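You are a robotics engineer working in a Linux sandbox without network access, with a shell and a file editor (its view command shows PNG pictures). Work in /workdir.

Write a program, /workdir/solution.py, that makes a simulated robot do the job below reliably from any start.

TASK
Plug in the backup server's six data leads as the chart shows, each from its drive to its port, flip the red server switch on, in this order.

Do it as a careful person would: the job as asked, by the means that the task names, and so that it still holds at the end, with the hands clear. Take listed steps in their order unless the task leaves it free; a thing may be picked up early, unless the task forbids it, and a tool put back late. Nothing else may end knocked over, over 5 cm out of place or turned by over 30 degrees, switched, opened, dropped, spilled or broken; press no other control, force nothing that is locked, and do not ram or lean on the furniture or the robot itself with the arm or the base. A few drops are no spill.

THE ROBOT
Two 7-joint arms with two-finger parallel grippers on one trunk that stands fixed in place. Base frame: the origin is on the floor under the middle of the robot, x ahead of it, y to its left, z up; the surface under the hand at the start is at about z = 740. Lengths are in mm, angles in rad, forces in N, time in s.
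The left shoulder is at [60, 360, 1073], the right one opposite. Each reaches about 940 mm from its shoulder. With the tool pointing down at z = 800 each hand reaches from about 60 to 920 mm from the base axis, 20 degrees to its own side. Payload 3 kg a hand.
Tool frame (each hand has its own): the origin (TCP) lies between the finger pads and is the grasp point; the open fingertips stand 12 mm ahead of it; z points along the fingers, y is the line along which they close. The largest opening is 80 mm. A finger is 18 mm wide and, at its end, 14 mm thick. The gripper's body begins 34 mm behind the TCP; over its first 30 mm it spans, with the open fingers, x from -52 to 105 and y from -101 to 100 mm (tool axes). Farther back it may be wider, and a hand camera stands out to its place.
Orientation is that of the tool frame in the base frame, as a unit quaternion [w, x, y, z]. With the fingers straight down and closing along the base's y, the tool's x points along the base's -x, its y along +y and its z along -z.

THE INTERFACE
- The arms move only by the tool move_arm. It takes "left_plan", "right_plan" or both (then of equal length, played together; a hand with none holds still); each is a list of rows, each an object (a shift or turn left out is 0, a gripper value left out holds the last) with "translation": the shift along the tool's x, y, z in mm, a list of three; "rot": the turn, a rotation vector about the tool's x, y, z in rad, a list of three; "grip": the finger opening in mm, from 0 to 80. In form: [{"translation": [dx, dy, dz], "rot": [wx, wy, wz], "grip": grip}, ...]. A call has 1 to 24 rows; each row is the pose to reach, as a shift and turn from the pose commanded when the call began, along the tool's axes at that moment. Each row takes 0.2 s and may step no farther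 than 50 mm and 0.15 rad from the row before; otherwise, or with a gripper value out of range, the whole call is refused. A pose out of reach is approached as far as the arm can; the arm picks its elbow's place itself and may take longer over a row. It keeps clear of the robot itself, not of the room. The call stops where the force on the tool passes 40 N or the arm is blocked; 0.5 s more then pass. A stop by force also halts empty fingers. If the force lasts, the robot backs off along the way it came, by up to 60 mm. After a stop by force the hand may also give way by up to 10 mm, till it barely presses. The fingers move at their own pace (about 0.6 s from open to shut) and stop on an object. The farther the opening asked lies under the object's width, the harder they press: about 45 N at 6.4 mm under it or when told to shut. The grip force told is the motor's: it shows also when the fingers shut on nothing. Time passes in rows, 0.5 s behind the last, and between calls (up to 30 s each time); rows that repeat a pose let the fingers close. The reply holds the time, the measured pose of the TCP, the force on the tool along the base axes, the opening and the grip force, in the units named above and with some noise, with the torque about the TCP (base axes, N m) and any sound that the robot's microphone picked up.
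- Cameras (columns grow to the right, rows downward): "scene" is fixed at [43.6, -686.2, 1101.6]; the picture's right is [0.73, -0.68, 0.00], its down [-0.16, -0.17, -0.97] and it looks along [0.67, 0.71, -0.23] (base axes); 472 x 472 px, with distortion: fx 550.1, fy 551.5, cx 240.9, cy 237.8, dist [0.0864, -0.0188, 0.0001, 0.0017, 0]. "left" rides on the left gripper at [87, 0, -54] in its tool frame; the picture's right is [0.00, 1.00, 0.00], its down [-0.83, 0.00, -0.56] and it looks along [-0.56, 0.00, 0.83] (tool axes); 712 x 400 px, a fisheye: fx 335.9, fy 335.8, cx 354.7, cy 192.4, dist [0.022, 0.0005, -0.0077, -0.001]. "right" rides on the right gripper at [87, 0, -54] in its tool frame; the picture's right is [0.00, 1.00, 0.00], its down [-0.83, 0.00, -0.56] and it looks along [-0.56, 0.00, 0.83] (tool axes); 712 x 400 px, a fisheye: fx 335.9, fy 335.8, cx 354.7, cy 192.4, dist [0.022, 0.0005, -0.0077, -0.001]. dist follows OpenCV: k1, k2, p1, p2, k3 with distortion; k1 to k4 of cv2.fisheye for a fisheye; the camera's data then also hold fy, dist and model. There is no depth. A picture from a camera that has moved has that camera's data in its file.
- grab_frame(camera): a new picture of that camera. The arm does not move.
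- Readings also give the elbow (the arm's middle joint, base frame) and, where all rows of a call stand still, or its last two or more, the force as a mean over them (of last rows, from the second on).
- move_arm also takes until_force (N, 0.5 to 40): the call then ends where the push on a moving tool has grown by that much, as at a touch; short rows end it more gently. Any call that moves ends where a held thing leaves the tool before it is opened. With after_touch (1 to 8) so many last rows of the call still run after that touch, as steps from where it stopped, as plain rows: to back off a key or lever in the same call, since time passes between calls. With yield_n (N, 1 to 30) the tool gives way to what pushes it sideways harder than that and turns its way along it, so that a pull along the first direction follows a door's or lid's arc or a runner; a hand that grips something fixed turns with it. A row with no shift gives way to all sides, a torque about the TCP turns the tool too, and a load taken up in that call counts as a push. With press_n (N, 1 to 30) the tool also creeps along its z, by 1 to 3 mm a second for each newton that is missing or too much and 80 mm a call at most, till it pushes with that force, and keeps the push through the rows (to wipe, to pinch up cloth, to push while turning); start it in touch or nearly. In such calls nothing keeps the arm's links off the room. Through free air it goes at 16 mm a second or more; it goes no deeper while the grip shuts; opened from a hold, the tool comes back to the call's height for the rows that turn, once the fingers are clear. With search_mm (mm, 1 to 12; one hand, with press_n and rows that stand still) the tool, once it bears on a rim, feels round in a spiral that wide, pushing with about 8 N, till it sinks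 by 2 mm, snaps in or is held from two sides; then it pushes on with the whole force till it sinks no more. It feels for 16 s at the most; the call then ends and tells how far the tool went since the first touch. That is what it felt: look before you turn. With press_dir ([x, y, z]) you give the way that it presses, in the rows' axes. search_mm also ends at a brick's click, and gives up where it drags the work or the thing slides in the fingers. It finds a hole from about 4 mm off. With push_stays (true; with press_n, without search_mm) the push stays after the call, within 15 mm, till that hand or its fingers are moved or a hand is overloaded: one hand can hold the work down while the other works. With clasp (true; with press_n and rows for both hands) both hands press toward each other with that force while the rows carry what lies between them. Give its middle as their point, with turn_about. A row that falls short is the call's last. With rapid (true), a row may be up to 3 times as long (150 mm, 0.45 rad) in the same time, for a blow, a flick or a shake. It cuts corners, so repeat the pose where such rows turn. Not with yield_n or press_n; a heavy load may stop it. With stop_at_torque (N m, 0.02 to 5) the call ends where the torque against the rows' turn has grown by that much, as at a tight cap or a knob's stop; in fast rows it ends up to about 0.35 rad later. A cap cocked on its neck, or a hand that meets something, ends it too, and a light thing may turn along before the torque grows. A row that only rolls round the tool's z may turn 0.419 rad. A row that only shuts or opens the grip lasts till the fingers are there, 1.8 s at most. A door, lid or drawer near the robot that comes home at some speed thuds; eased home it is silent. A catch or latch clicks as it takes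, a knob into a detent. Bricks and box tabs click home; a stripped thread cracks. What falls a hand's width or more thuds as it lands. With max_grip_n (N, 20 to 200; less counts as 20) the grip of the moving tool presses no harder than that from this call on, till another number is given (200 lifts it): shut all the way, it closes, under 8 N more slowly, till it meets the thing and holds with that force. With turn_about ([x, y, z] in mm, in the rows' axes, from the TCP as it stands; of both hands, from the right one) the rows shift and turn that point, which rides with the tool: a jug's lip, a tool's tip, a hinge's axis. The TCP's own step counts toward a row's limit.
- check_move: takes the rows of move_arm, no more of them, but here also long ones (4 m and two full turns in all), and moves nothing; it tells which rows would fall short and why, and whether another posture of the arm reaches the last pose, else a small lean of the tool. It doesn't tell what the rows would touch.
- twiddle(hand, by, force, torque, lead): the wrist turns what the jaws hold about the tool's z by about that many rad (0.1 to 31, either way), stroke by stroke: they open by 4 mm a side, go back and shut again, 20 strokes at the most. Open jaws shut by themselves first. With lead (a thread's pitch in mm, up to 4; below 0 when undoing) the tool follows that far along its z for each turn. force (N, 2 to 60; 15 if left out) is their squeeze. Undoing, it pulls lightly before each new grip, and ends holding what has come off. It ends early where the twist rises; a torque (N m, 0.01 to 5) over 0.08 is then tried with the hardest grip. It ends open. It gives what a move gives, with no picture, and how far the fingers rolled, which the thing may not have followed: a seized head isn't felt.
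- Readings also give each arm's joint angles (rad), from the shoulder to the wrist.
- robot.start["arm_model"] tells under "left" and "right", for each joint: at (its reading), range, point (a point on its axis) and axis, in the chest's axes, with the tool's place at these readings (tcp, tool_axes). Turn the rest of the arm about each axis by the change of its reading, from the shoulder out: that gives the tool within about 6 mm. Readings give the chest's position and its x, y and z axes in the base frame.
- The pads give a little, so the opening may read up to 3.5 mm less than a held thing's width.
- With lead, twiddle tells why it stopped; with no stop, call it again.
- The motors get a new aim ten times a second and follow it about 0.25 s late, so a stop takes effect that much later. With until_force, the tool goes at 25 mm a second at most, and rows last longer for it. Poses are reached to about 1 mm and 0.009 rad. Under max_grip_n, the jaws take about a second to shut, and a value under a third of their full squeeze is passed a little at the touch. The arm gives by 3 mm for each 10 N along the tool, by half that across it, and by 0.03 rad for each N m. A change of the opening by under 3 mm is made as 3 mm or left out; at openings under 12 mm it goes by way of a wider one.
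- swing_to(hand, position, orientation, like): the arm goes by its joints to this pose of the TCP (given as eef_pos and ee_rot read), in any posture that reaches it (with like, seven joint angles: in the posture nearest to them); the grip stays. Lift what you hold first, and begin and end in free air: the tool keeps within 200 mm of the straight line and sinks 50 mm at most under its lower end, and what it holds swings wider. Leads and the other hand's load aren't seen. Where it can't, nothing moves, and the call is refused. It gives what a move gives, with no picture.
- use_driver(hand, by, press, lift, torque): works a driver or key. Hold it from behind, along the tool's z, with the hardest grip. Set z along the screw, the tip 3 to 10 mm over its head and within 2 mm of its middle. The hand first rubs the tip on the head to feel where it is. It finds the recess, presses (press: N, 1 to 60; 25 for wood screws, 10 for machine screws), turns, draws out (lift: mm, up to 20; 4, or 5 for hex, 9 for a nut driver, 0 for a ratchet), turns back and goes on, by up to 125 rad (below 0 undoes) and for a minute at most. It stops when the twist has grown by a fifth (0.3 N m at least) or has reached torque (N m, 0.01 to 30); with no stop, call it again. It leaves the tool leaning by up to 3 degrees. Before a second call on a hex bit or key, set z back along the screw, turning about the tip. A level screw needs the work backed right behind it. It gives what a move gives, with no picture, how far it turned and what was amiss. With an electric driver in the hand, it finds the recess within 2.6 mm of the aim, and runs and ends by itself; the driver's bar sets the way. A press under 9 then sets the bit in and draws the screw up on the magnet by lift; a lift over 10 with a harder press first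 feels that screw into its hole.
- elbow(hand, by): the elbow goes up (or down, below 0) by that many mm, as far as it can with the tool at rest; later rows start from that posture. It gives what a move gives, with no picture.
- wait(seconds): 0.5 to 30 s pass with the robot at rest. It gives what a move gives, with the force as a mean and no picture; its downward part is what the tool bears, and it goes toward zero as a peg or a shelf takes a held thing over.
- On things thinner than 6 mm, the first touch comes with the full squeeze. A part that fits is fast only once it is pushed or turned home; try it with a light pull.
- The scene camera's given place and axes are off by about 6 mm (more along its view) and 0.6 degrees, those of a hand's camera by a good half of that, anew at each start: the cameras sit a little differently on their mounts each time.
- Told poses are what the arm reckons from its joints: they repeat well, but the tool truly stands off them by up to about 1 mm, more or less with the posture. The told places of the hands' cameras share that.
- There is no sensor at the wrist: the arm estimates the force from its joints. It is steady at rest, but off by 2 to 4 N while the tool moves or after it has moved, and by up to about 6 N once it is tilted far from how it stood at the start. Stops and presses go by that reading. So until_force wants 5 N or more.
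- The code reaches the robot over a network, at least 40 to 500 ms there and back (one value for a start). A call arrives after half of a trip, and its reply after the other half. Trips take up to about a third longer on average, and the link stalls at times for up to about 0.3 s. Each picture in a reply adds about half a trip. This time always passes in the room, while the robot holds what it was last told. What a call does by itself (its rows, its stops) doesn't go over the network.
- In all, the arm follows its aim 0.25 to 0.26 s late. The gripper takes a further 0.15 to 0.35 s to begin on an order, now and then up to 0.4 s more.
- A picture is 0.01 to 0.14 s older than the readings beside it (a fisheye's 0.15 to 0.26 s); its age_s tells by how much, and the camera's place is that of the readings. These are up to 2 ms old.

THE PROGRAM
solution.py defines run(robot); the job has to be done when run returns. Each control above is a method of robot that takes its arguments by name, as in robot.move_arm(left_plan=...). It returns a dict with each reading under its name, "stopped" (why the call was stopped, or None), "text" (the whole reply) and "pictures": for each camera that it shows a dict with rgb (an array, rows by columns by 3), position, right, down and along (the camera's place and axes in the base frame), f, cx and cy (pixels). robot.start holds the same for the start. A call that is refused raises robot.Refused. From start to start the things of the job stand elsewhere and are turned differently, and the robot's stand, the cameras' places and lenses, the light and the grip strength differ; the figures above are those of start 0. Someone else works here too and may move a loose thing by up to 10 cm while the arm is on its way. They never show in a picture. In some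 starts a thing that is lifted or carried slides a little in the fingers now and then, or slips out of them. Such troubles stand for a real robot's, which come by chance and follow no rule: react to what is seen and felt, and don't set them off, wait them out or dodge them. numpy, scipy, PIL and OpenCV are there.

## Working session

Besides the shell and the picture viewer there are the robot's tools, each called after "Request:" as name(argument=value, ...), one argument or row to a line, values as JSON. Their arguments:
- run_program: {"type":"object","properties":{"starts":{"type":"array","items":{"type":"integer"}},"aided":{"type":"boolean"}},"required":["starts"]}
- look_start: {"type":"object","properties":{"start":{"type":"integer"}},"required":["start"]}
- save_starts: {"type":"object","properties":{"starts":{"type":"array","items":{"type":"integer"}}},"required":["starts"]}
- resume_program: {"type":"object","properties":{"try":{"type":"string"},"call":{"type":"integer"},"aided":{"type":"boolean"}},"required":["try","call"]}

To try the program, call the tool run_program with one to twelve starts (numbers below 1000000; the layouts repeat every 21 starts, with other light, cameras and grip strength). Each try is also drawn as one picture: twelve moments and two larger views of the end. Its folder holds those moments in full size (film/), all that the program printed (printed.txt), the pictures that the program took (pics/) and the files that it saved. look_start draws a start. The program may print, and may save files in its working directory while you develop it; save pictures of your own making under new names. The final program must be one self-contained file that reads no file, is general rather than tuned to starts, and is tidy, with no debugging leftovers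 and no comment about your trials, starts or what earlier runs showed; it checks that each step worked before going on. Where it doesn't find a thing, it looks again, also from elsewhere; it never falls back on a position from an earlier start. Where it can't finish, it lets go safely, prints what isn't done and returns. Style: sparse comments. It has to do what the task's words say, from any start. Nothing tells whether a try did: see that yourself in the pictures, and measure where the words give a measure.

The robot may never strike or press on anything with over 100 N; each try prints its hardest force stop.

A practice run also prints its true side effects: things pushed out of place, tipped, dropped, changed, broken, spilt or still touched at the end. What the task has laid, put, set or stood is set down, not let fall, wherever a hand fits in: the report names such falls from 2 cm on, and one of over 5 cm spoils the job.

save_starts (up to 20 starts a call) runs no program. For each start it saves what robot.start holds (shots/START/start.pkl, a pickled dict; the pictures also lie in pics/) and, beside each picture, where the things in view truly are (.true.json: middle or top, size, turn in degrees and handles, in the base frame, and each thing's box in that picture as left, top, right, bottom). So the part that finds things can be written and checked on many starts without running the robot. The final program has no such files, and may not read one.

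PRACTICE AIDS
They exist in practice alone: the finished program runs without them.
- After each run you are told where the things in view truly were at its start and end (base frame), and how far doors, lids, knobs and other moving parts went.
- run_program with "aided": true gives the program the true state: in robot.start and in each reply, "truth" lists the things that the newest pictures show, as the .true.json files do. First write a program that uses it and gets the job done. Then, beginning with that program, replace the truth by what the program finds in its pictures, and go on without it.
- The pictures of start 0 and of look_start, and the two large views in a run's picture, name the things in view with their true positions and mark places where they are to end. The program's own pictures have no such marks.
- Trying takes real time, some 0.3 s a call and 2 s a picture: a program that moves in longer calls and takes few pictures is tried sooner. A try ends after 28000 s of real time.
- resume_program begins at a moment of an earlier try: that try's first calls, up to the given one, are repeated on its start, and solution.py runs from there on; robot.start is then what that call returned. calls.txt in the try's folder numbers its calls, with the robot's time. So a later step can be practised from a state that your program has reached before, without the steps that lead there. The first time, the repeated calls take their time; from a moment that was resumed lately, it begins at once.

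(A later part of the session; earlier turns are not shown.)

View /workdir/v/scenes0.png

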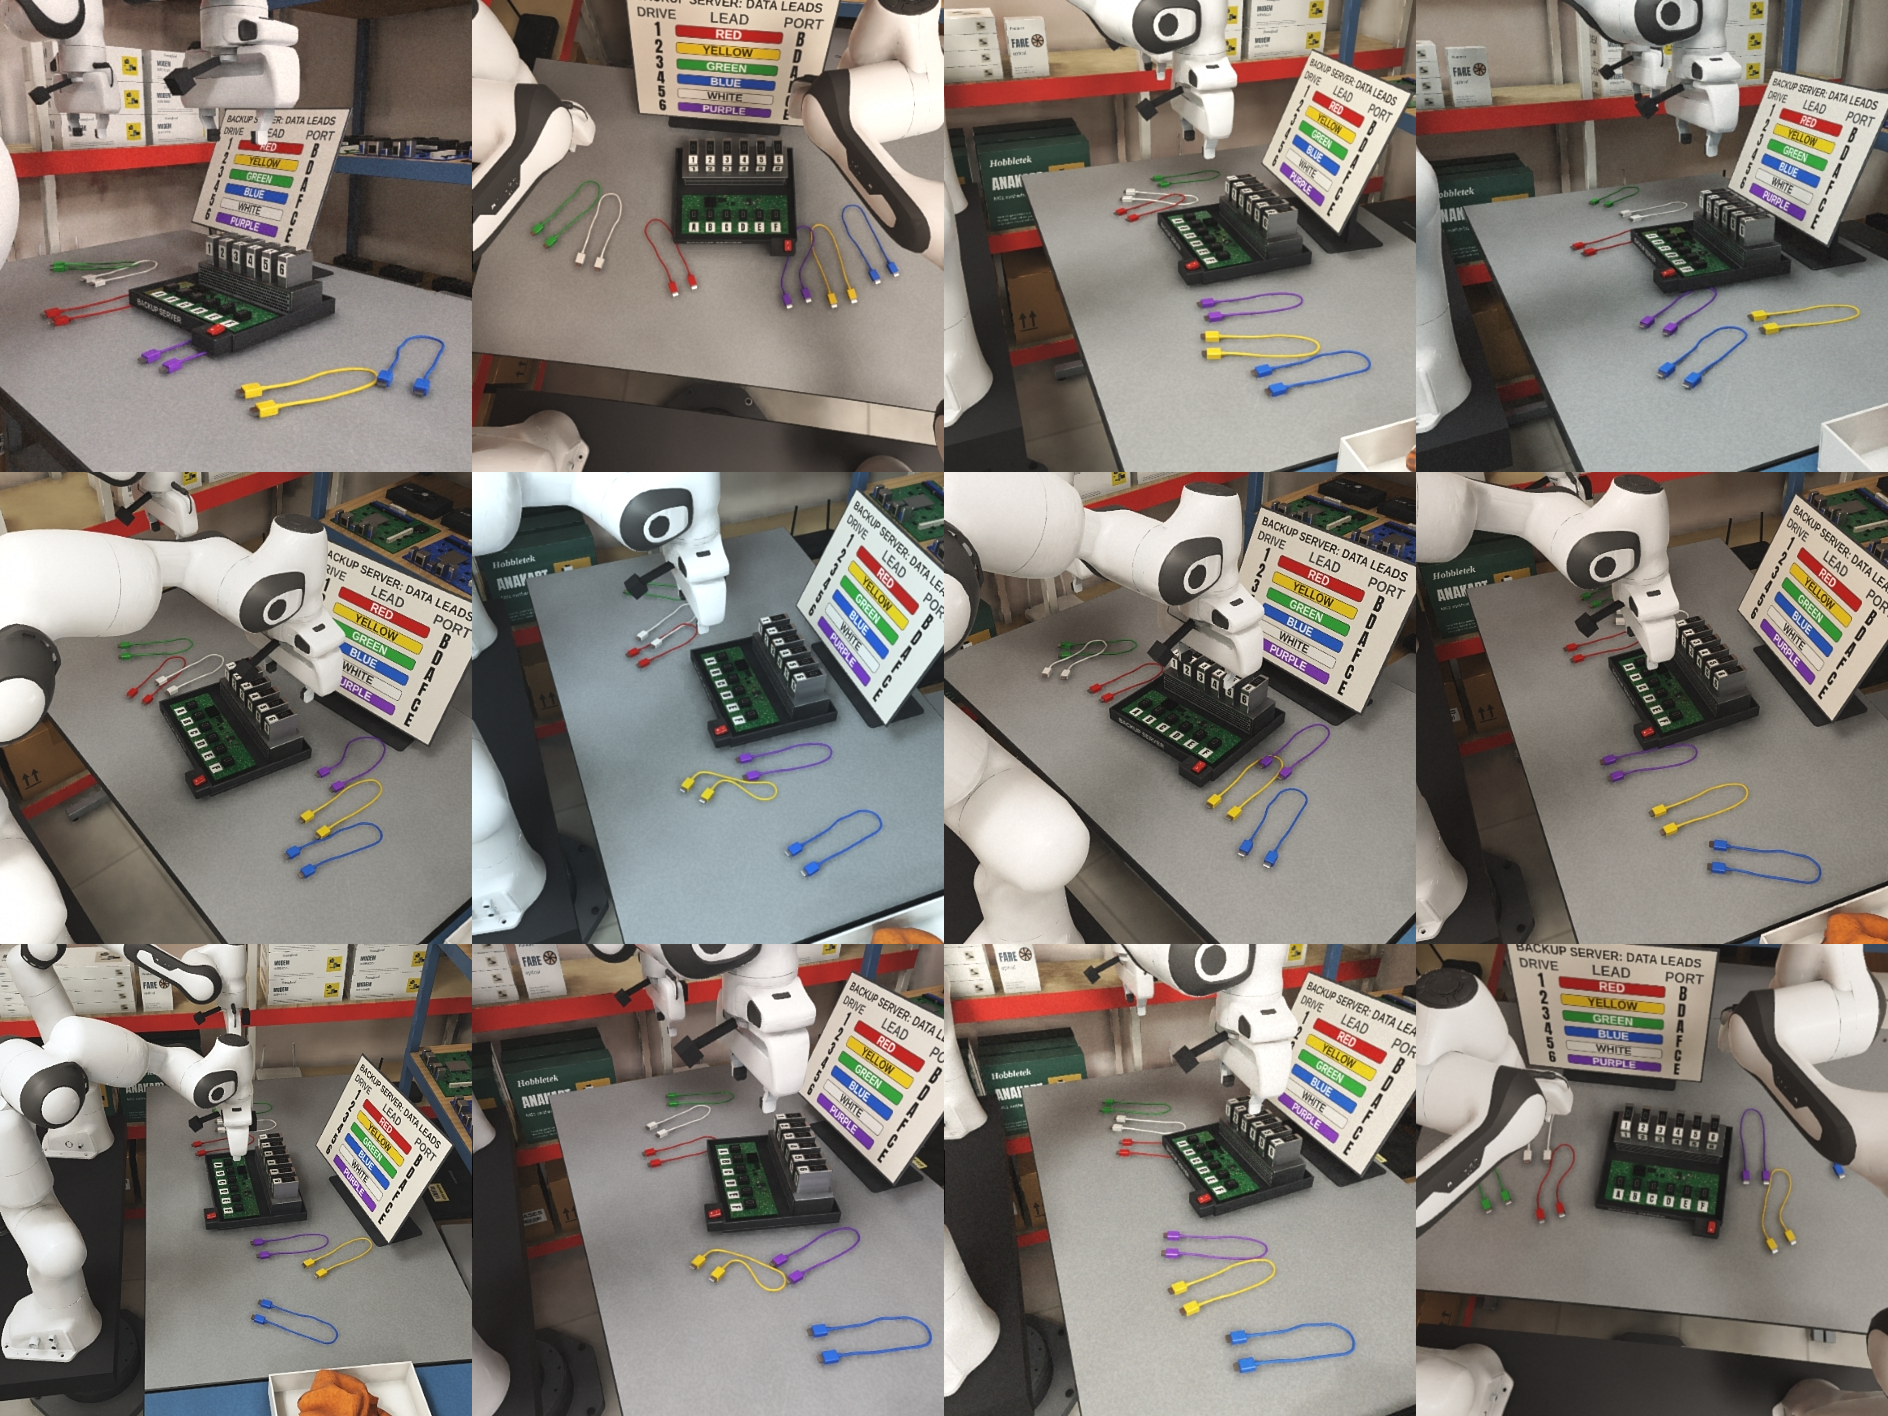

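View /workdir/v/scenes1.png

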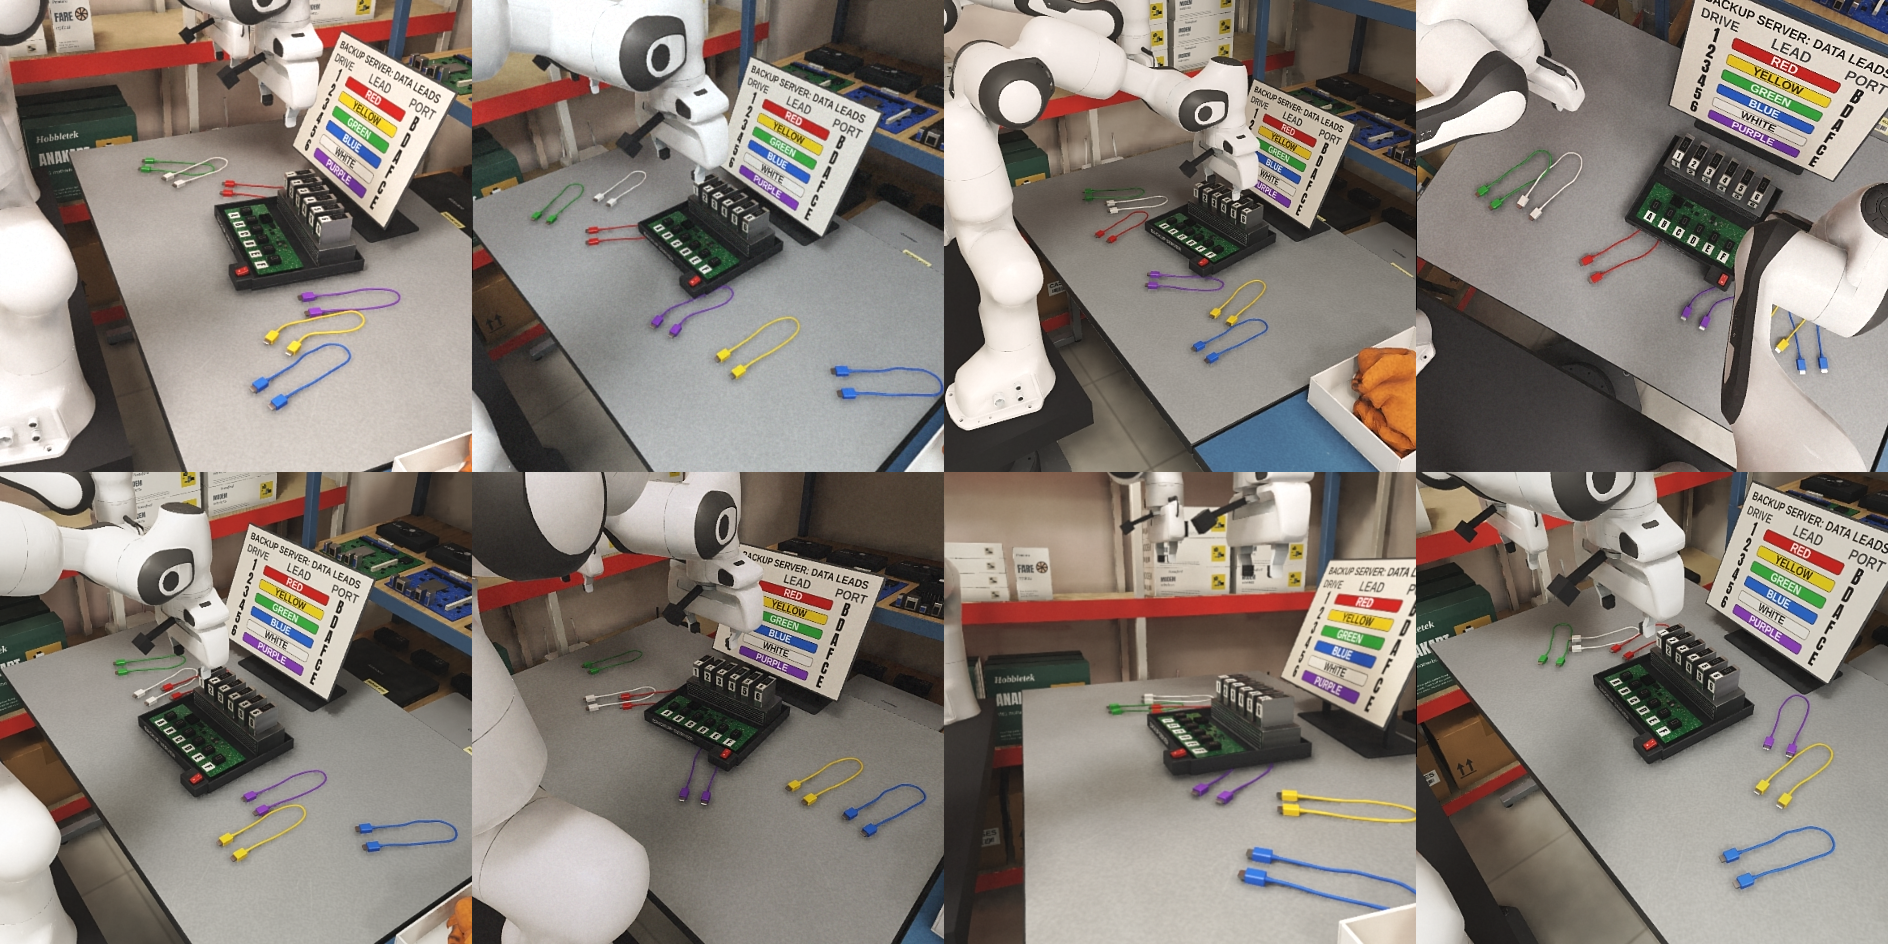

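```bash
cd /workdir; python3 - <<'E'
import pickle, json, numpy as np, cv2
names=set()
for i in range(20):
    th={}
    for c in ['scene','right','left']:
        d=json.load(open(f'shots/{i}/pics/000_{c}.true.json'))
        for t in d['things']:
            names.add(t['name'])
            th[(t['name'],tuple(t['centre']))]=t
    s=pickle.load(open(f'shots/{i}/start.pkl','rb'))
    print(i, s['left_eef_pos'], s['right_eef_pos'], s['chest position'], s['left_ee_rot'])
    out=[]
    for k,t in sorted(th.items()):
        if 'plug' in k[0]: out.append(f"{k[0][0]}{[int(x) for x in k[1]]}{int(t['yaw'])}/{t['tilt']}")
    print('   ',' '.join(out))
print(names)
ims=[]
for i in range(20):
    p=pickle.load(open(f'shots/{i}/start.pkl','rb'))['pictures']
    ims.append(np.hstack([p['right']['rgb'],p['left']['rgb']])[::-1,::-1])
cv2.imwrite('v/h0.png',np.vstack(ims[1:5])[:,:,::-1])
E
```

```text
0 [596.7, 335.9, 1063.3] [569.8, -122.4, 1074.3] [-0.1, 0.1, 1073.1] [0.0, 0.002, 1.0, 0.001]
    b[669, -317, 746]-71/90 b[684, -363, 746]-71/90 g[587, 499, 746]-128/90 g[603, 533, 746]-125/90 r[442, 192, 746]-98/90 r[449, 239, 746]-98/90 w[597, 341, 746]-84/90 w[597, 381, 746]-78/90 y[493, -261, 746]-112/90 y[510, -216, 746]-112/90
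1 [574.9, 350.6, 1137.1] [678.7, -155.2, 1113.4] [0.0, -0.1, 1072.9] [0.0, 0.0, 1.0, 0.0]
    b[516, -333, 746]-61/90 b[539, -375, 746]-61/90 g[507, 455, 746]-125/90 g[535, 494, 746]-125/90 r[429, 140, 746]-63/90 r[450, 97, 746]-63/90 w[468, 327, 746]-97/90 w[473, 375, 746]-97/90 y[448, -236, 746]-70/90 y[464, -281, 746]-70/90
2 [590.0, 194.2, 1084.6] [528.9, -255.5, 1062.5] [-0.0, -0.2, 1073.1] [0.001, 0.0, 1.0, 0.0]
    b[550, -555, 746]-89/90 b[550, -507, 746]-89/90 g[640, 344, 746]-86/90 g[643, 296, 746]-86/90 r[487, 166, 746]-68/90 r[505, 121, 746]-69/90 w[522, 236, 746]-114/88 w[544, 279, 746]-116/90 y[490, -437, 746]-109/90 y[506, -392, 746]-109/90
3 [640.9, 163.2, 1055.5] [551.3, -285.7, 1054.6] [-0.1, 0.0, 1073.0] [0.0, 0.0, 1.0, 0.0]
    b[413, -462, 746]-59/90 b[438, -503, 746]-59/90 g[570, 379, 746]-53/90 g[599, 341, 746]-53/90 r[435, 85, 746]-76/90 r[447, 39, 746]-76/90 w[616, 250, 746]-78/90 w[625, 204, 746]-78/90 y[630, -420, 746]-97/90 y[636, -372, 746]-97/90
4 [665.3, 162.4, 1138.2] [591.0, -327.0, 1098.9] [0.2, 0.0, 1072.9] [0.001, -0.001, 1.0, 0.0]
    b[536, -475, 746]-95/90 b[540, -427, 746]-95/90 g[590, 309, 746]-117/90 g[611, 351, 746]-117/90 r[528, 171, 746]-69/90 r[545, 126, 746]-69/90 w[611, 165, 746]-88/88 w[613, 117, 746]-87/90 y[619, -429, 746]-90/90 y[620, -381, 746]-90/90
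5 [552.1, 268.1, 1039.9] [478.3, -210.1, 1136.7] [-0.1, 0.1, 1073.1] [0.001, 0.0, 1.0, 0.0]
    b[576, -485, 746]-77/90 b[587, -532, 746]-77/90 g[493, 395, 746]-119/90 g[516, 437, 746]-119/90 r[435, 154, 746]-73/90 r[449, 108, 746]-73/90 w[474, 209, 746]-59/90 w[498, 168, 746]-59/90 y[434, -275, 746]-53/90 y[463, -314, 746]-53/90
6 [489.6, 162.7, 1037.0] [453.9, -299.8, 1066.3] [0.2, 0.3, 1072.8] [0.0, 0.0, 1.0, 0.0]
    b[445, -425, 746]-72/90 b[460, -471, 746]-72/90 g[552, 306, 746]-122/90 g[577, 347, 746]-122/90 r[523, 93, 746]-91/90 r[524, 141, 746]-91/90 w[475, 274, 746]-53/90 w[504, 236, 746]-53/90 y[480, -307, 746]-82/90 y[487, -355, 746]-82/90
7 [501.7, 154.2, 1109.5] [511.4, -254.3, 1084.0] [0.0, 0.1, 1073.1] [0.0, 0.0, 1.0, 0.0]
    b[558, -514, 746]-120/90 b[582, -472, 746]-120/90 g[585, 399, 746]-73/90 g[600, 353, 746]-73/90 r[485, 196, 746]-86/90 r[488, 148, 746]-86/90 w[637, 255, 746]-111/90 w[654, 300, 746]-111/90 y[504, -358, 746]-86/90 y[508, -405, 746]-86/90
8 [517.2, 370.9, 1076.8] [478.8, -76.4, 1034.2] [0.0, -0.1, 1073.0] [0.001, 0.0, 1.0, 0.0]
    b[504, -393, 746]-118/90 b[526, -350, 746]-118/90 g[477, 478, 746]-98/90 g[484, 525, 746]-98/90 r[395, 299, 746]-77/90 r[406, 252, 746]-77/90 w[478, 366, 746]-93/90 w[481, 414, 746]-93/90 y[654, -233, 746]-66/90 y[679, -270, 746]-62/90
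9 [581.2, 215.1, 1030.9] [559.6, -303.3, 1138.0] [0.0, -0.0, 1073.1] [0.0, 0.0, 1.0, 0.0]
    b[615, -523, 746]-101/90 b[624, -476, 746]-101/90 g[614, 322, 746]-104/90 g[625, 369, 746]-104/90 r[488, 120, 746]-89/90 r[489, 72, 746]-89/90 w[526, 234, 746]-71/90 w[542, 189, 746]-71/90 y[483, -261, 746]-59/90 y[508, -302, 746]-59/90
10 [529.7, 182.4, 1064.0] [569.1, -302.5, 1067.2] [-0.1, -0.0, 1072.8] [-0.002, 0.004, 1.0, 0.001]
    b[482, -565, 746]-100/90 b[490, -518, 746]-100/90 g[450, 281, 746]-113/90 g[469, 326, 746]-113/90 r[445, 55, 746]-113/90 r[463, 99, 746]-110/90 w[457, 177, 746]-116/90 w[478, 220, 746]-116/90 y[433, -392, 746]-84/90 y[438, -440, 746]-84/90
11 [490.1, 241.6, 1127.5] [624.3, -182.5, 1136.8] [0.1, 0.1, 1073.0] [0.0, 0.0, 1.0, 0.0]
    b[603, -423, 746]-67/90 b[622, -467, 746]-67/90 g[437, 408, 746]-58/90 g[462, 367, 746]-58/90 r[424, 277, 746]-67/90 r[443, 233, 746]-67/90 w[570, 335, 746]-84/90 w[575, 287, 746]-84/90 y[403, -265, 746]-60/90 y[427, -306, 746]-60/90
12 [589.0, 236.1, 1068.3] [525.7, -188.0, 1130.5] [-0.1, -0.2, 1073.1] [0.0, 0.0, 1.0, 0.0]
    b[398, -438, 746]-73/90 b[413, -484, 746]-73/90 g[409, 378, 746]-116/90 g[431, 421, 746]-112/90 r[572, 183, 746]-117/90 r[594, 225, 746]-117/90 w[455, 317, 746]-69/89 w[471, 271, 746]-71/90 y[464, -339, 746]-57/90 y[490, -379, 746]-57/90
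13 [625.9, 276.1, 1089.9] [532.0, -232.6, 1132.7] [0.0, -0.2, 1072.9] [-0.001, 0.0, 1.0, 0.0]
    b[640, -581, 746]-128/90 b[670, -543, 746]-128/90 g[433, 321, 746]-60/90 g[456, 279, 746]-60/90 r[496, 121, 746]-119/90 r[519, 163, 746]-119/90 w[609, 287, 746]-72/90 w[624, 242, 746]-72/90 y[515, -414, 746]-93/90 y[518, -366, 746]-93/90
14 [631.3, 142.2, 1137.8] [577.5, -358.0, 1075.1] [-0.2, 0.0, 1073.0] [0.0, 0.0, 1.0, 0.0]
    b[443, -474, 746]-85/90 b[448, -522, 746]-85/90 g[522, 300, 746]-113/90 g[541, 344, 746]-113/90 r[459, 86, 746]-69/90 r[476, 41, 746]-69/90 w[556, 189, 746]-105/90 w[568, 235, 746]-105/90 y[542, -396, 746]-68/90 y[561, -441, 746]-68/90
15 [592.3, 210.4, 1126.5] [561.3, -341.4, 1082.2] [-0.0, -0.0, 1072.9] [0.0, 0.0, 1.0, 0.0]
    b[434, -480, 746]-57/90 b[460, -521, 746]-58/90 g[430, 337, 746]-113/90 g[443, 384, 746]-112/90 r[386, 29, 746]-123/90 r[412, 69, 746]-123/90 w[454, 239, 746]-103/90 w[467, 283, 747]-94/87 y[453, -425, 746]-106/89 y[460, -370, 746]-99/90
16 [530.4, 164.0, 1121.9] [477.0, -218.5, 1096.8] [0.1, 0.0, 1073.1] [0.0, 0.001, 1.0, 0.0]
    b[690, -540, 746]-116/90 b[711, -497, 746]-116/90 g[550, 302, 746]-110/90 g[566, 347, 746]-109/90 r[618, 119, 746]-90/90 r[618, 167, 746]-91/89 w[543, 185, 746]-79/90 w[553, 138, 746]-79/90 y[457, -360, 746]-88/90 y[458, -407, 746]-88/90
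17 [518.2, 261.6, 1080.8] [524.7, -177.0, 1088.2] [-0.1, -0.1, 1072.8] [0.001, 0.0, 1.0, 0.0]
    b[610, -520, 746]-105/90 b[622, -474, 746]-105/90 g[598, 395, 746]-99/90 g[606, 442, 746]-99/90 r[548, 168, 746]-123/90 r[574, 208, 746]-124/88 w[482, 230, 746]-115/90 w[502, 274, 746]-115/90 y[599, -392, 746]-102/90 y[609, -345, 746]-102/90
18 [602.6, 223.4, 1119.9] [613.6, -268.9, 1098.3] [0.0, -0.2, 1072.9] [0.0, 0.0, 1.0, -0.001]
    b[497, -519, 746]-126/90 b[525, -481, 746]-126/90 g[460, 219, 746]-92/90 g[462, 267, 746]-92/90 r[556, 176, 746]-103/90 r[566, 222, 746]-103/88 w[562, 288, 746]-103/90 w[573, 334, 746]-103/90 y[620, -385, 746]-117/90 y[642, -342, 746]-117/90
19 [504.5, 182.7, 1062.2] [476.8, -218.3, 1123.8] [0.1, 0.1, 1073.0] [0.0, 0.0, 1.0, 0.0]
    b[490, -494, 746]-108/90 b[505, -449, 746]-108/90 g[532, 255, 746]-51/90 g[562, 217, 746]-51/90 r[708, 174, 746]-81/90 r[715, 127, 746]-82/90 w[627, 242, 746]-122/90 w[652, 282, 746]-122/90 y[657, -386, 746]-80/90 y[665, -433, 746]-80/90
{'green plug', 'blue plug', 'white data lead', 'green data lead', 'white plug', 'red data lead', 'yellow plug', 'blue data lead', 'purple data lead', 'yellow data lead', 'red plug'}
```

View /workdir/v/h0.png

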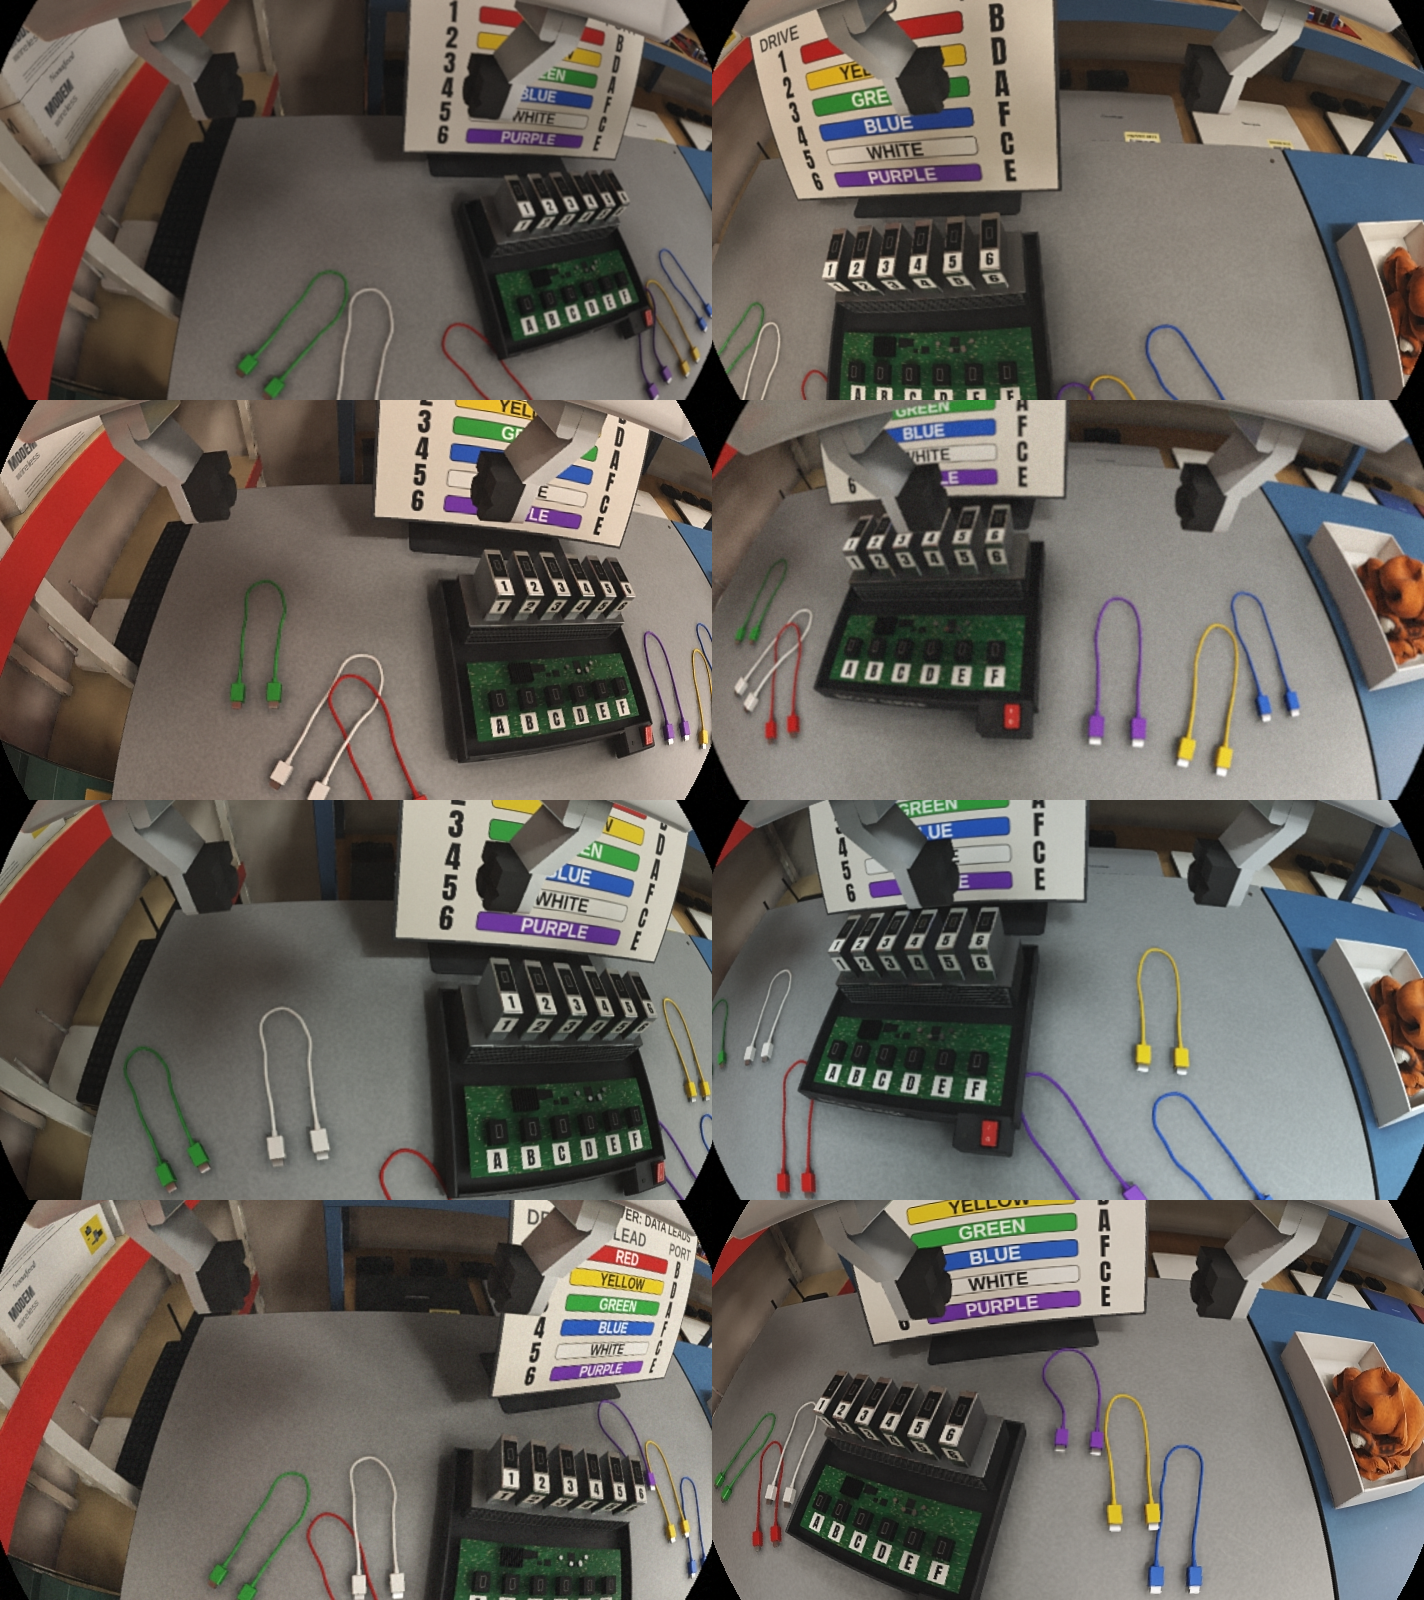

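```bash
cd /workdir; mkdir -p dev; cat > dev/base.py <<'E'
import numpy as np, cv2, pickle, os, time
from scipy.spatial.transform import Rotation as Rot

def unit(v):
    v=np.asarray(v,float); return v/np.linalg.norm(v,axis=-1,keepdims=True)
def quat_R(q): return Rot.from_quat([q[1],q[2],q[3],q[0]]).as_matrix()
def R_quat(R):
    q=Rot.from_matrix(R).as_quat(); return [float(q[3]),float(q[0]),float(q[1]),float(q[2])]
def rv(v): return Rot.from_rotvec(v).as_matrix()
def Rz(a): return rv([0,0,a])
DOWN=np.diag([-1.,1,-1])

class Cam:
    def __init__(s,p):
        s.rgb=p.get('rgb'); s.pos=np.array(p['position'],float)
        R=np.array([p['right'],p['down'],p['along']],float).T
        u,_,vt=np.linalg.svd(R); s.R=u@vt
        s.f=np.array([p['f'],p.get('fy',p['f'])]); s.c=np.array([p['cx'],p['cy']]); s.k=np.array(p['dist']); s.fish=p['model']=='fisheye'
    def proj(s,P):
        P=np.asarray(P,float); q=(P-s.pos)@s.R
        if s.fish:
            r=np.hypot(q[...,0],q[...,1])+1e-12; t=np.arctan2(r,q[...,2]); t2=t*t; k=s.k
            d=t*(1+t2*(k[0]+t2*(k[1]+t2*(k[2]+t2*k[3]))))
            return q[...,:2]*(d/r)[...,None]*s.f+s.c
        x=q[...,0]/q[...,2]; y=q[...,1]/q[...,2]; r2=x*x+y*y; k=s.k
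        g=1+r2*(k[0]+r2*(k[1]+r2*k[4]))
        return np.stack([x*g+2*k[2]*x*y+k[3]*(r2+2*x*x), y*g+k[2]*(r2+2*y*y)+2*k[3]*x*y],-1)*s.f+s.c
    def ray(s,uv):
        m=(np.asarray(uv,float)-s.c)/s.f; d=np.hypot(m[...,0],m[...,1])+1e-12; t=d.copy(); k=s.k
        if s.fish:
            for _ in range(12):
                t2=t*t; t=d/(1+t2*(k[0]+t2*(k[1]+t2*(k[2]+t2*k[3]))))
            v=np.concatenate([m*(np.sin(t)/d)[...,None],np.cos(t)[...,None]],-1)
        else:
            for _ in range(12):
                t2=t*t; t=d/(1+t2*(k[0]+t2*(k[1]+t2*k[4])))
            v=unit(np.concatenate([m*(t/d)[...,None],np.ones_like(t)[...,None]],-1))
        return v@s.R.T
    def onz(s,uv,z):
        d=s.ray(uv); return s.pos+d*((z-s.pos[2])/d[...,2])[...,None]
    def ortho(s,o,ex,ey,nx,ny,img=None):
        X,Y=np.meshgrid(np.arange(nx),np.arange(ny))
        uv=s.proj(np.asarray(o)+X[...,None]*np.asarray(ex)+Y[...,None]*np.asarray(ey)).astype(np.float32)
        return cv2.remap(s.rgb if img is None else img,uv[...,0],uv[...,1],cv2.INTER_CUBIC)

class Bot:
    def __init__(s,robot):
        s.r=robot; s.last=robot.start; s.cmd={}; s.n=0
        for h in('left','right'): s.cmd[h]=s.pose(h)
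    def pose(s,h): return np.array(s.last[h+'_eef_pos'],float),quat_R(s.last[h+'_ee_rot'])
    def move(s,h,p,R=None,grip=None,step=45,rstep=0.14,hold=0,**kw):
        p=np.array(p,float)
        if R is None: R=s.cmd[h][1]
        while True:
            p0,R0=s.cmd[h]
            d=R0.T@(p-p0); w=Rot.from_matrix(R0.T@R).as_rotvec()
            n=max(1,int(np.ceil(np.linalg.norm(d)/step)),int(np.ceil(np.linalg.norm(w)/rstep)))
            m=min(n,24-hold)
            rows=[{'translation':(d*(i+1)/n).tolist(),'rot':(w*(i+1)/n).tolist()} for i in range(m)]
            rows+= [dict(rows[-1]) for _ in range(hold)]
            if grip is not None:
                for r in rows: r['grip']=grip
            s.last=s.r.move_arm(**{h+'_plan':rows},**kw)
            s.cmd[h]=(p0+R0@d*m/n,R0@rv(w*m/n))
            if s.last['stopped']:
                print('STOP',s.last['stopped']); s.cmd[h]=s.pose(h); break
            if m==n: break
        return s.last
    def snap(s,c,name):
        r=s.r.grab_frame(camera=c); s.last=r
        d={k:v for k,v in r.items() if k!='pictures'}; d['pic']=r['pictures'][c]
        pickle.dump(d,open(name+'.pkl','wb')); return r
def look_pose(target,dist,R):
    along=R@unit([-0.5621,0,0.8271]); return np.asarray(target)-along*dist-R@np.array([87,0,-54.])
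E
python3 - <<'E'
import sys; sys.path.insert(0,'/workdir/dev')
from base import *
s=pickle.load(open('/workdir/shots/0/start.pkl','rb'))
c=Cam(s['pictures']['right']); l=Cam(s['pictures']['left'])
def tri(obs):
    A=np.zeros((3,3));b=np.zeros(3)
    for c,uv in obs:
        d=c.ray(uv);M=np.eye(3)-np.outer(d,d);A+=M;b+=M@c.pos
    return np.linalg.solve(A,b)
print('F',tri([(c,[408,105]),(l,[68,102])]))
print('A',tri([(c,[560,112]),(l,[180,88])]))
print('6',tri([(c,[406,249]),(l,[66,222])]))
print('1',tri([(c,[559,245]),(l,[176,232])]))
print('sw',tri([(c,[390,62]),(l,[44,78])]))
E
```

```text
F [603.23668671 -61.27288661 765.16492092]
A [602.71087664 136.08760547 768.92333364]
6 [742.84194296 -63.44328271 852.26621457]
1 [741.62357061 133.91168545 859.10226323]
sw [555.15095104 -85.18319562 776.57940221]
```

```bash
cd /workdir; cat > dev/ex1.py <<'E'
def run(robot):
    b=Bot(robot)
    print(os.getcwd(), os.listdir('.'))
    t0=time.time()
    r=b.move('left',[500,480,1063]); print(list(r.keys()), list(r['pictures'].keys()), time.time()-t0); print(r['text'])
    Rv=rv([0,0.597,0])@DOWN
    views=[('top',[660,36,790],330,Rv),('pF',[625,-60,770],150,Rv),('pD',[625,20,770],150,Rv),('pA',[625,110,770],150,Rv),
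           ('d1',[765,110,855],130,Rv),('d4',[765,20,855],130,Rv),('d6',[765,-60,855],130,Rv),
           ('obl',[680,36,800],260,DOWN),('obl2',[625,-30,770],170,DOWN),
           ('sw',[555,-85,780],140,DOWN),('sw2',[555,-85,780],140,Rz(0.8)@DOWN),
           ('side',[680,-40,800],260,Rz(1.2)@DOWN),
           ('plug',[510,-216,746],130,Rz(-0.38)@rv([0,0.597,0])@DOWN),
           ('plug2',[495,-210,746],130,Rz(-0.38)@rv([0,-0.3,0])@DOWN),
           ('plug3',[495,-210,746],140,Rz(0.8)@rv([0,-0.2,0])@DOWN),
           ]
    for n,t,d,R in views:
        p=look_pose(t,d,R)
        b.move('right',b.cmd['right'][0]+[0,0,40])
        b.move('right',p+[0,0,40],R); b.move('right',p,R,hold=2)
        t0=time.time(); r=b.snap('right',n); print(n,p.round(),r['right_eef_pos'],r['time'],time.time()-t0)
E
cat dev/base.py dev/ex1.py > solution.py
```

```text
(no output)
```

Request:
run_program(
  starts=[0],
  aided=true,
)

```text
start 0: the program crashed; ended at 5 s after 5 calls; force stops 0; side effects: none; picture: runs/003_start0/film.png
truly, at the start (base frame, mm): red data lead middle [552.0, 209.0, 743.0]; red plug middle [449.0, 239.0, 746.0], turned -98.0 degrees; red plug middle [442.0, 192.0, 746.0], turned -98.0 degrees; yellow data lead middle [603.0, -272.0, 743.0]; yellow plug middle [510.0, -216.0, 746.0], turned -112.0 degrees; yellow plug middle [493.0, -261.0, 746.0], turned -112.0 degrees; green data lead middle [682.0, 455.0, 744.0]; green plug middle [603.0, 533.0, 746.0], turned -125.0 degrees; green plug middle [587.0, 499.0, 746.0], turned -128.0 degrees; blue data lead middle [778.0, -306.0, 743.0]; blue plug middle [669.0, -317.0, 746.0], turned -71.0 degrees; blue plug middle [684.0, -363.0, 746.0], turned -71.0 degrees; white data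 lead middle [703.0, 378.0, 744.0]; white plug middle [597.0, 381.0, 746.0], turned -78.0 degrees; white plug middle [597.0, 341.0, 746.0], turned -84.0 degrees; purple data lead middle [582.0, -53.0, 743.0]
truly, at the end (base frame, mm): red data lead middle [552.0, 209.0, 743.0]; red plug middle [449.0, 239.0, 746.0], turned -98.0 degrees; red plug middle [442.0, 192.0, 746.0], turned -98.0 degrees; yellow data lead middle [603.0, -272.0, 743.0]; yellow plug middle [510.0, -216.0, 746.0], turned -112.0 degrees; yellow plug middle [493.0, -261.0, 746.0], turned -112.0 degrees; green data lead middle [682.0, 455.0, 744.0]; green plug middle [603.0, 533.0, 746.0], turned -125.0 degrees; green plug middle [587.0, 499.0, 746.0], turned -128.0 degrees; blue data lead middle [778.0, -306.0, 743.0]; blue plug middle [669.0, -317.0, 746.0], turned -71.0 degrees; blue plug middle [684.0, -363.0, 746.0], turned -71.0 degrees; white data lead middle [703.0, 378.0, 744.0]; white plug middle [597.0, 381.0, 746.0], turned -78.0 degrees; white plug middle [597.0, 341.0, 746.0], turned -84.0 degrees; purple data lead middle [582.0, -53.0, 743.0]
/workdir/runs/003_start0 ['.link', 'solution.py', 'printed.txt', 'pics']
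['stopped', 'text', 'time', 'left_eef_pos', 'left_ee_rot', 'left_wrist_force', 'left_torque', 'left_grip_width', 'left_grasp_force', 'left_joint angles', 'left_elbow', 'right_eef_pos', 'right_ee_rot', 'right_wrist_force', 'right_torque', 'right_grip_width', 'right_grasp_force', 'right_joint angles', 'right_elbow', "left joints allow a turn about the tool's z of", 'chest position', 'chest axes', 'truth', 'pictures'] [] 0.8223400115966797
time: 1.4
left_eef_pos: [498.9, 480.2, 1062.8]
left_ee_rot: [0.0, 0.002, 1.0, -0.001]
left_wrist_force: [0.6, 0.3, 1.2]
left_torque: [-0.09, 0.02, -0.07]
left_grip_width: 79.9
left_grasp_force: 0.2
left_joint angles: [-0.093, -0.271, -0.168, 2.386, -0.051, 1.025, -0.232]
left_elbow: [53.0, 373.0, 1399.0]
right_eef_pos: [569.8, -122.5, 1074.1]
right_ee_rot: [0.0, -0.001, 1.0, 0.0]
right_wrist_force: [0.9, -0.5, 0.1]
right_torque: [0.05, 0.16, 0.04]
right_grip_width: 79.9
right_grasp_force: 0.1
right_joint angles: [0.361, 0.042, 0.077, 2.009, -0.003, 1.093, 0.438]
right_elbow: [147.1, -319.9, 1385.2]
left joints allow a turn about the tool's z of: [4.189, -2.443]
chest position: [-0.0, -0.0, 1073.1]
chest axes: [[1.0, 0.0, -0.0001], [0.0, 1.0, 0.0001], [0.0001, -0.0001, 1.0]]
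Traceback (most recent call last):
  File "solution.py", line 94, in run
    t0=time.time(); r=b.snap('right',n); print(n,p.round(),r['right_eef_pos'],r['time'],time.time()-t0)
                                                           ~^^^^^^^^^^^^^^^^^
KeyError: 'right_eef_pos'
```

```bash
cd /workdir; python3 - <<'E'
s=open('dev/base.py').read()
s=s.replace("""r=s.r.grab_frame(camera=c); s.last=r
        d={k:v for k,v in r.items() if k!='pictures'}; d['pic']=r['pictures'][c]""","""r=s.r.grab_frame(camera=c)
        d={k:v for k,v in s.last.items() if k!='pictures'}; d['pic']=r['pictures'][c]; d['truth']=r.get('truth'); d['gtext']=r['text']""").replace("'wb')); return r","'wb')); return d")
open('dev/base.py','w').write(s)
s=open('dev/ex1.py').read()
s=s.replace("print(list(r.keys()), list(r['pictures'].keys()), time.time()-t0); print(r['text'])","").replace("    print(os.getcwd(), os.listdir('.'))\n","")
s+="    print(r['gtext'])\n"
open('dev/ex1.py','w').write(s)
E
cat dev/base.py dev/ex1.py > solution.py
```

```text
(no output)
```

Request:
run_program(
  starts=[0],
  aided=true,
)

```text
start 0: the program ran to its end; ended at 57 s after 61 calls; force stops 1, the hardest at 40 N; side effects: none; picture: runs/004_start0/film.png
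truly, at the start (base frame, mm): red data lead middle [552.0, 209.0, 743.0]; red plug middle [449.0, 239.0, 746.0], turned -98.0 degrees; red plug middle [442.0, 192.0, 746.0], turned -98.0 degrees; yellow data lead middle [603.0, -272.0, 743.0]; yellow plug middle [510.0, -216.0, 746.0], turned -112.0 degrees; yellow plug middle [493.0, -261.0, 746.0], turned -112.0 degrees; green data lead middle [682.0, 455.0, 744.0]; green plug middle [603.0, 533.0, 746.0], turned -125.0 degrees; green plug middle [587.0, 499.0, 746.0], turned -128.0 degrees; blue data lead middle [778.0, -306.0, 743.0]; blue plug middle [669.0, -317.0, 746.0], turned -71.0 degrees; blue plug middle [684.0, -363.0, 746.0], turned -71.0 degrees; white data lead middle [703.0, 378.0, 744.0]; white plug middle [597.0, 381.0, 746.0], turned -78.0 degrees; white plug middle [597.0, 341.0, 746.0], turned -84.0 degrees; purple data lead middle [582.0, -53.0, 743.0]
truly, at the end (base frame, mm): red data lead middle [552.0, 209.0, 743.0]; red plug middle [449.0, 239.0, 746.0], turned -98.0 degrees; red plug middle [442.0, 192.0, 746.0], turned -98.0 degrees; yellow data lead middle [603.0, -272.0, 743.0]; yellow plug middle [510.0, -216.0, 746.0], turned -112.0 degrees; yellow plug middle [493.0, -261.0, 746.0], turned -112.0 degrees; green data lead middle [682.0, 455.0, 744.0]; green plug middle [603.0, 533.0, 746.0], turned -125.0 degrees; green plug middle [587.0, 499.0, 746.0], turned -128.0 degrees; blue data lead middle [778.0, -306.0, 743.0]; blue plug middle [669.0, -317.0, 746.0], turned -71.0 degrees; blue plug middle [684.0, -363.0, 746.0], turned -71.0 degrees; white data lead middle [703.0, 378.0, 744.0]; white plug middle [597.0, 381.0, 746.0], turned -78.0 degrees; white plug middle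 [597.0, 341.0, 746.0], turned -84.0 degrees; purple data lead middle [582.0, -53.0, 743.0]
top [ 702.   36. 1026.] [667.6, -14.7, 1042.4] 5.2 0.8925430774688721
pF [667. -60. 826.] [670.4, -110.6, 839.3] 9.0 0.7228851318359375
pD [667.  20. 826.] [670.3, -30.6, 839.3] 12.1 0.6668431758880615
pA [667. 110. 826.] [662.1, 59.0, 878.8] 15.1 0.634268045425415
d1 [807. 110. 891.] [662.2, 57.4, 900.3] 18.1 0.767423152923584
d4 [807.  20. 891.] [662.0, -32.5, 900.0] 21.5 0.8311700820922852
d6 [807. -60. 891.] [661.4, -112.2, 900.3] 25.9 0.6627786159515381
obl [621.  36. 961.] [465.9, -15.4, 932.8] 29.8 0.7145233154296875
obl2 [616. -30. 857.] [481.6, -81.8, 829.9] 33.0 0.7672760486602783
sw [563. -85. 842.] [431.9, -137.2, 804.7] 36.0 0.6399192810058594
sw2 [561. -79. 842.] [430.3, -130.8, 804.6] 40.1 0.6689636707305908
side [659. -95. 961.] [503.4, -147.2, 939.6] 43.5 0.6922576427459717
STOP stopped in row 2 (right hand): the force on the tool passed its limit at 40 N (the readings are from after the stop); the commanded pose is now the measured one
plug [ 549. -231.  782.] [426.8, -283.4, 758.0] 48.3 0.7684059143066406
plug2 [ 493. -209.  801.] [492.0, -209.2, 801.8] 52.1 0.6568953990936279
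plug3 [ 492. -213.  808.] [491.4, -213.2, 808.2] 56.5 0.7998867034912109
taken
```

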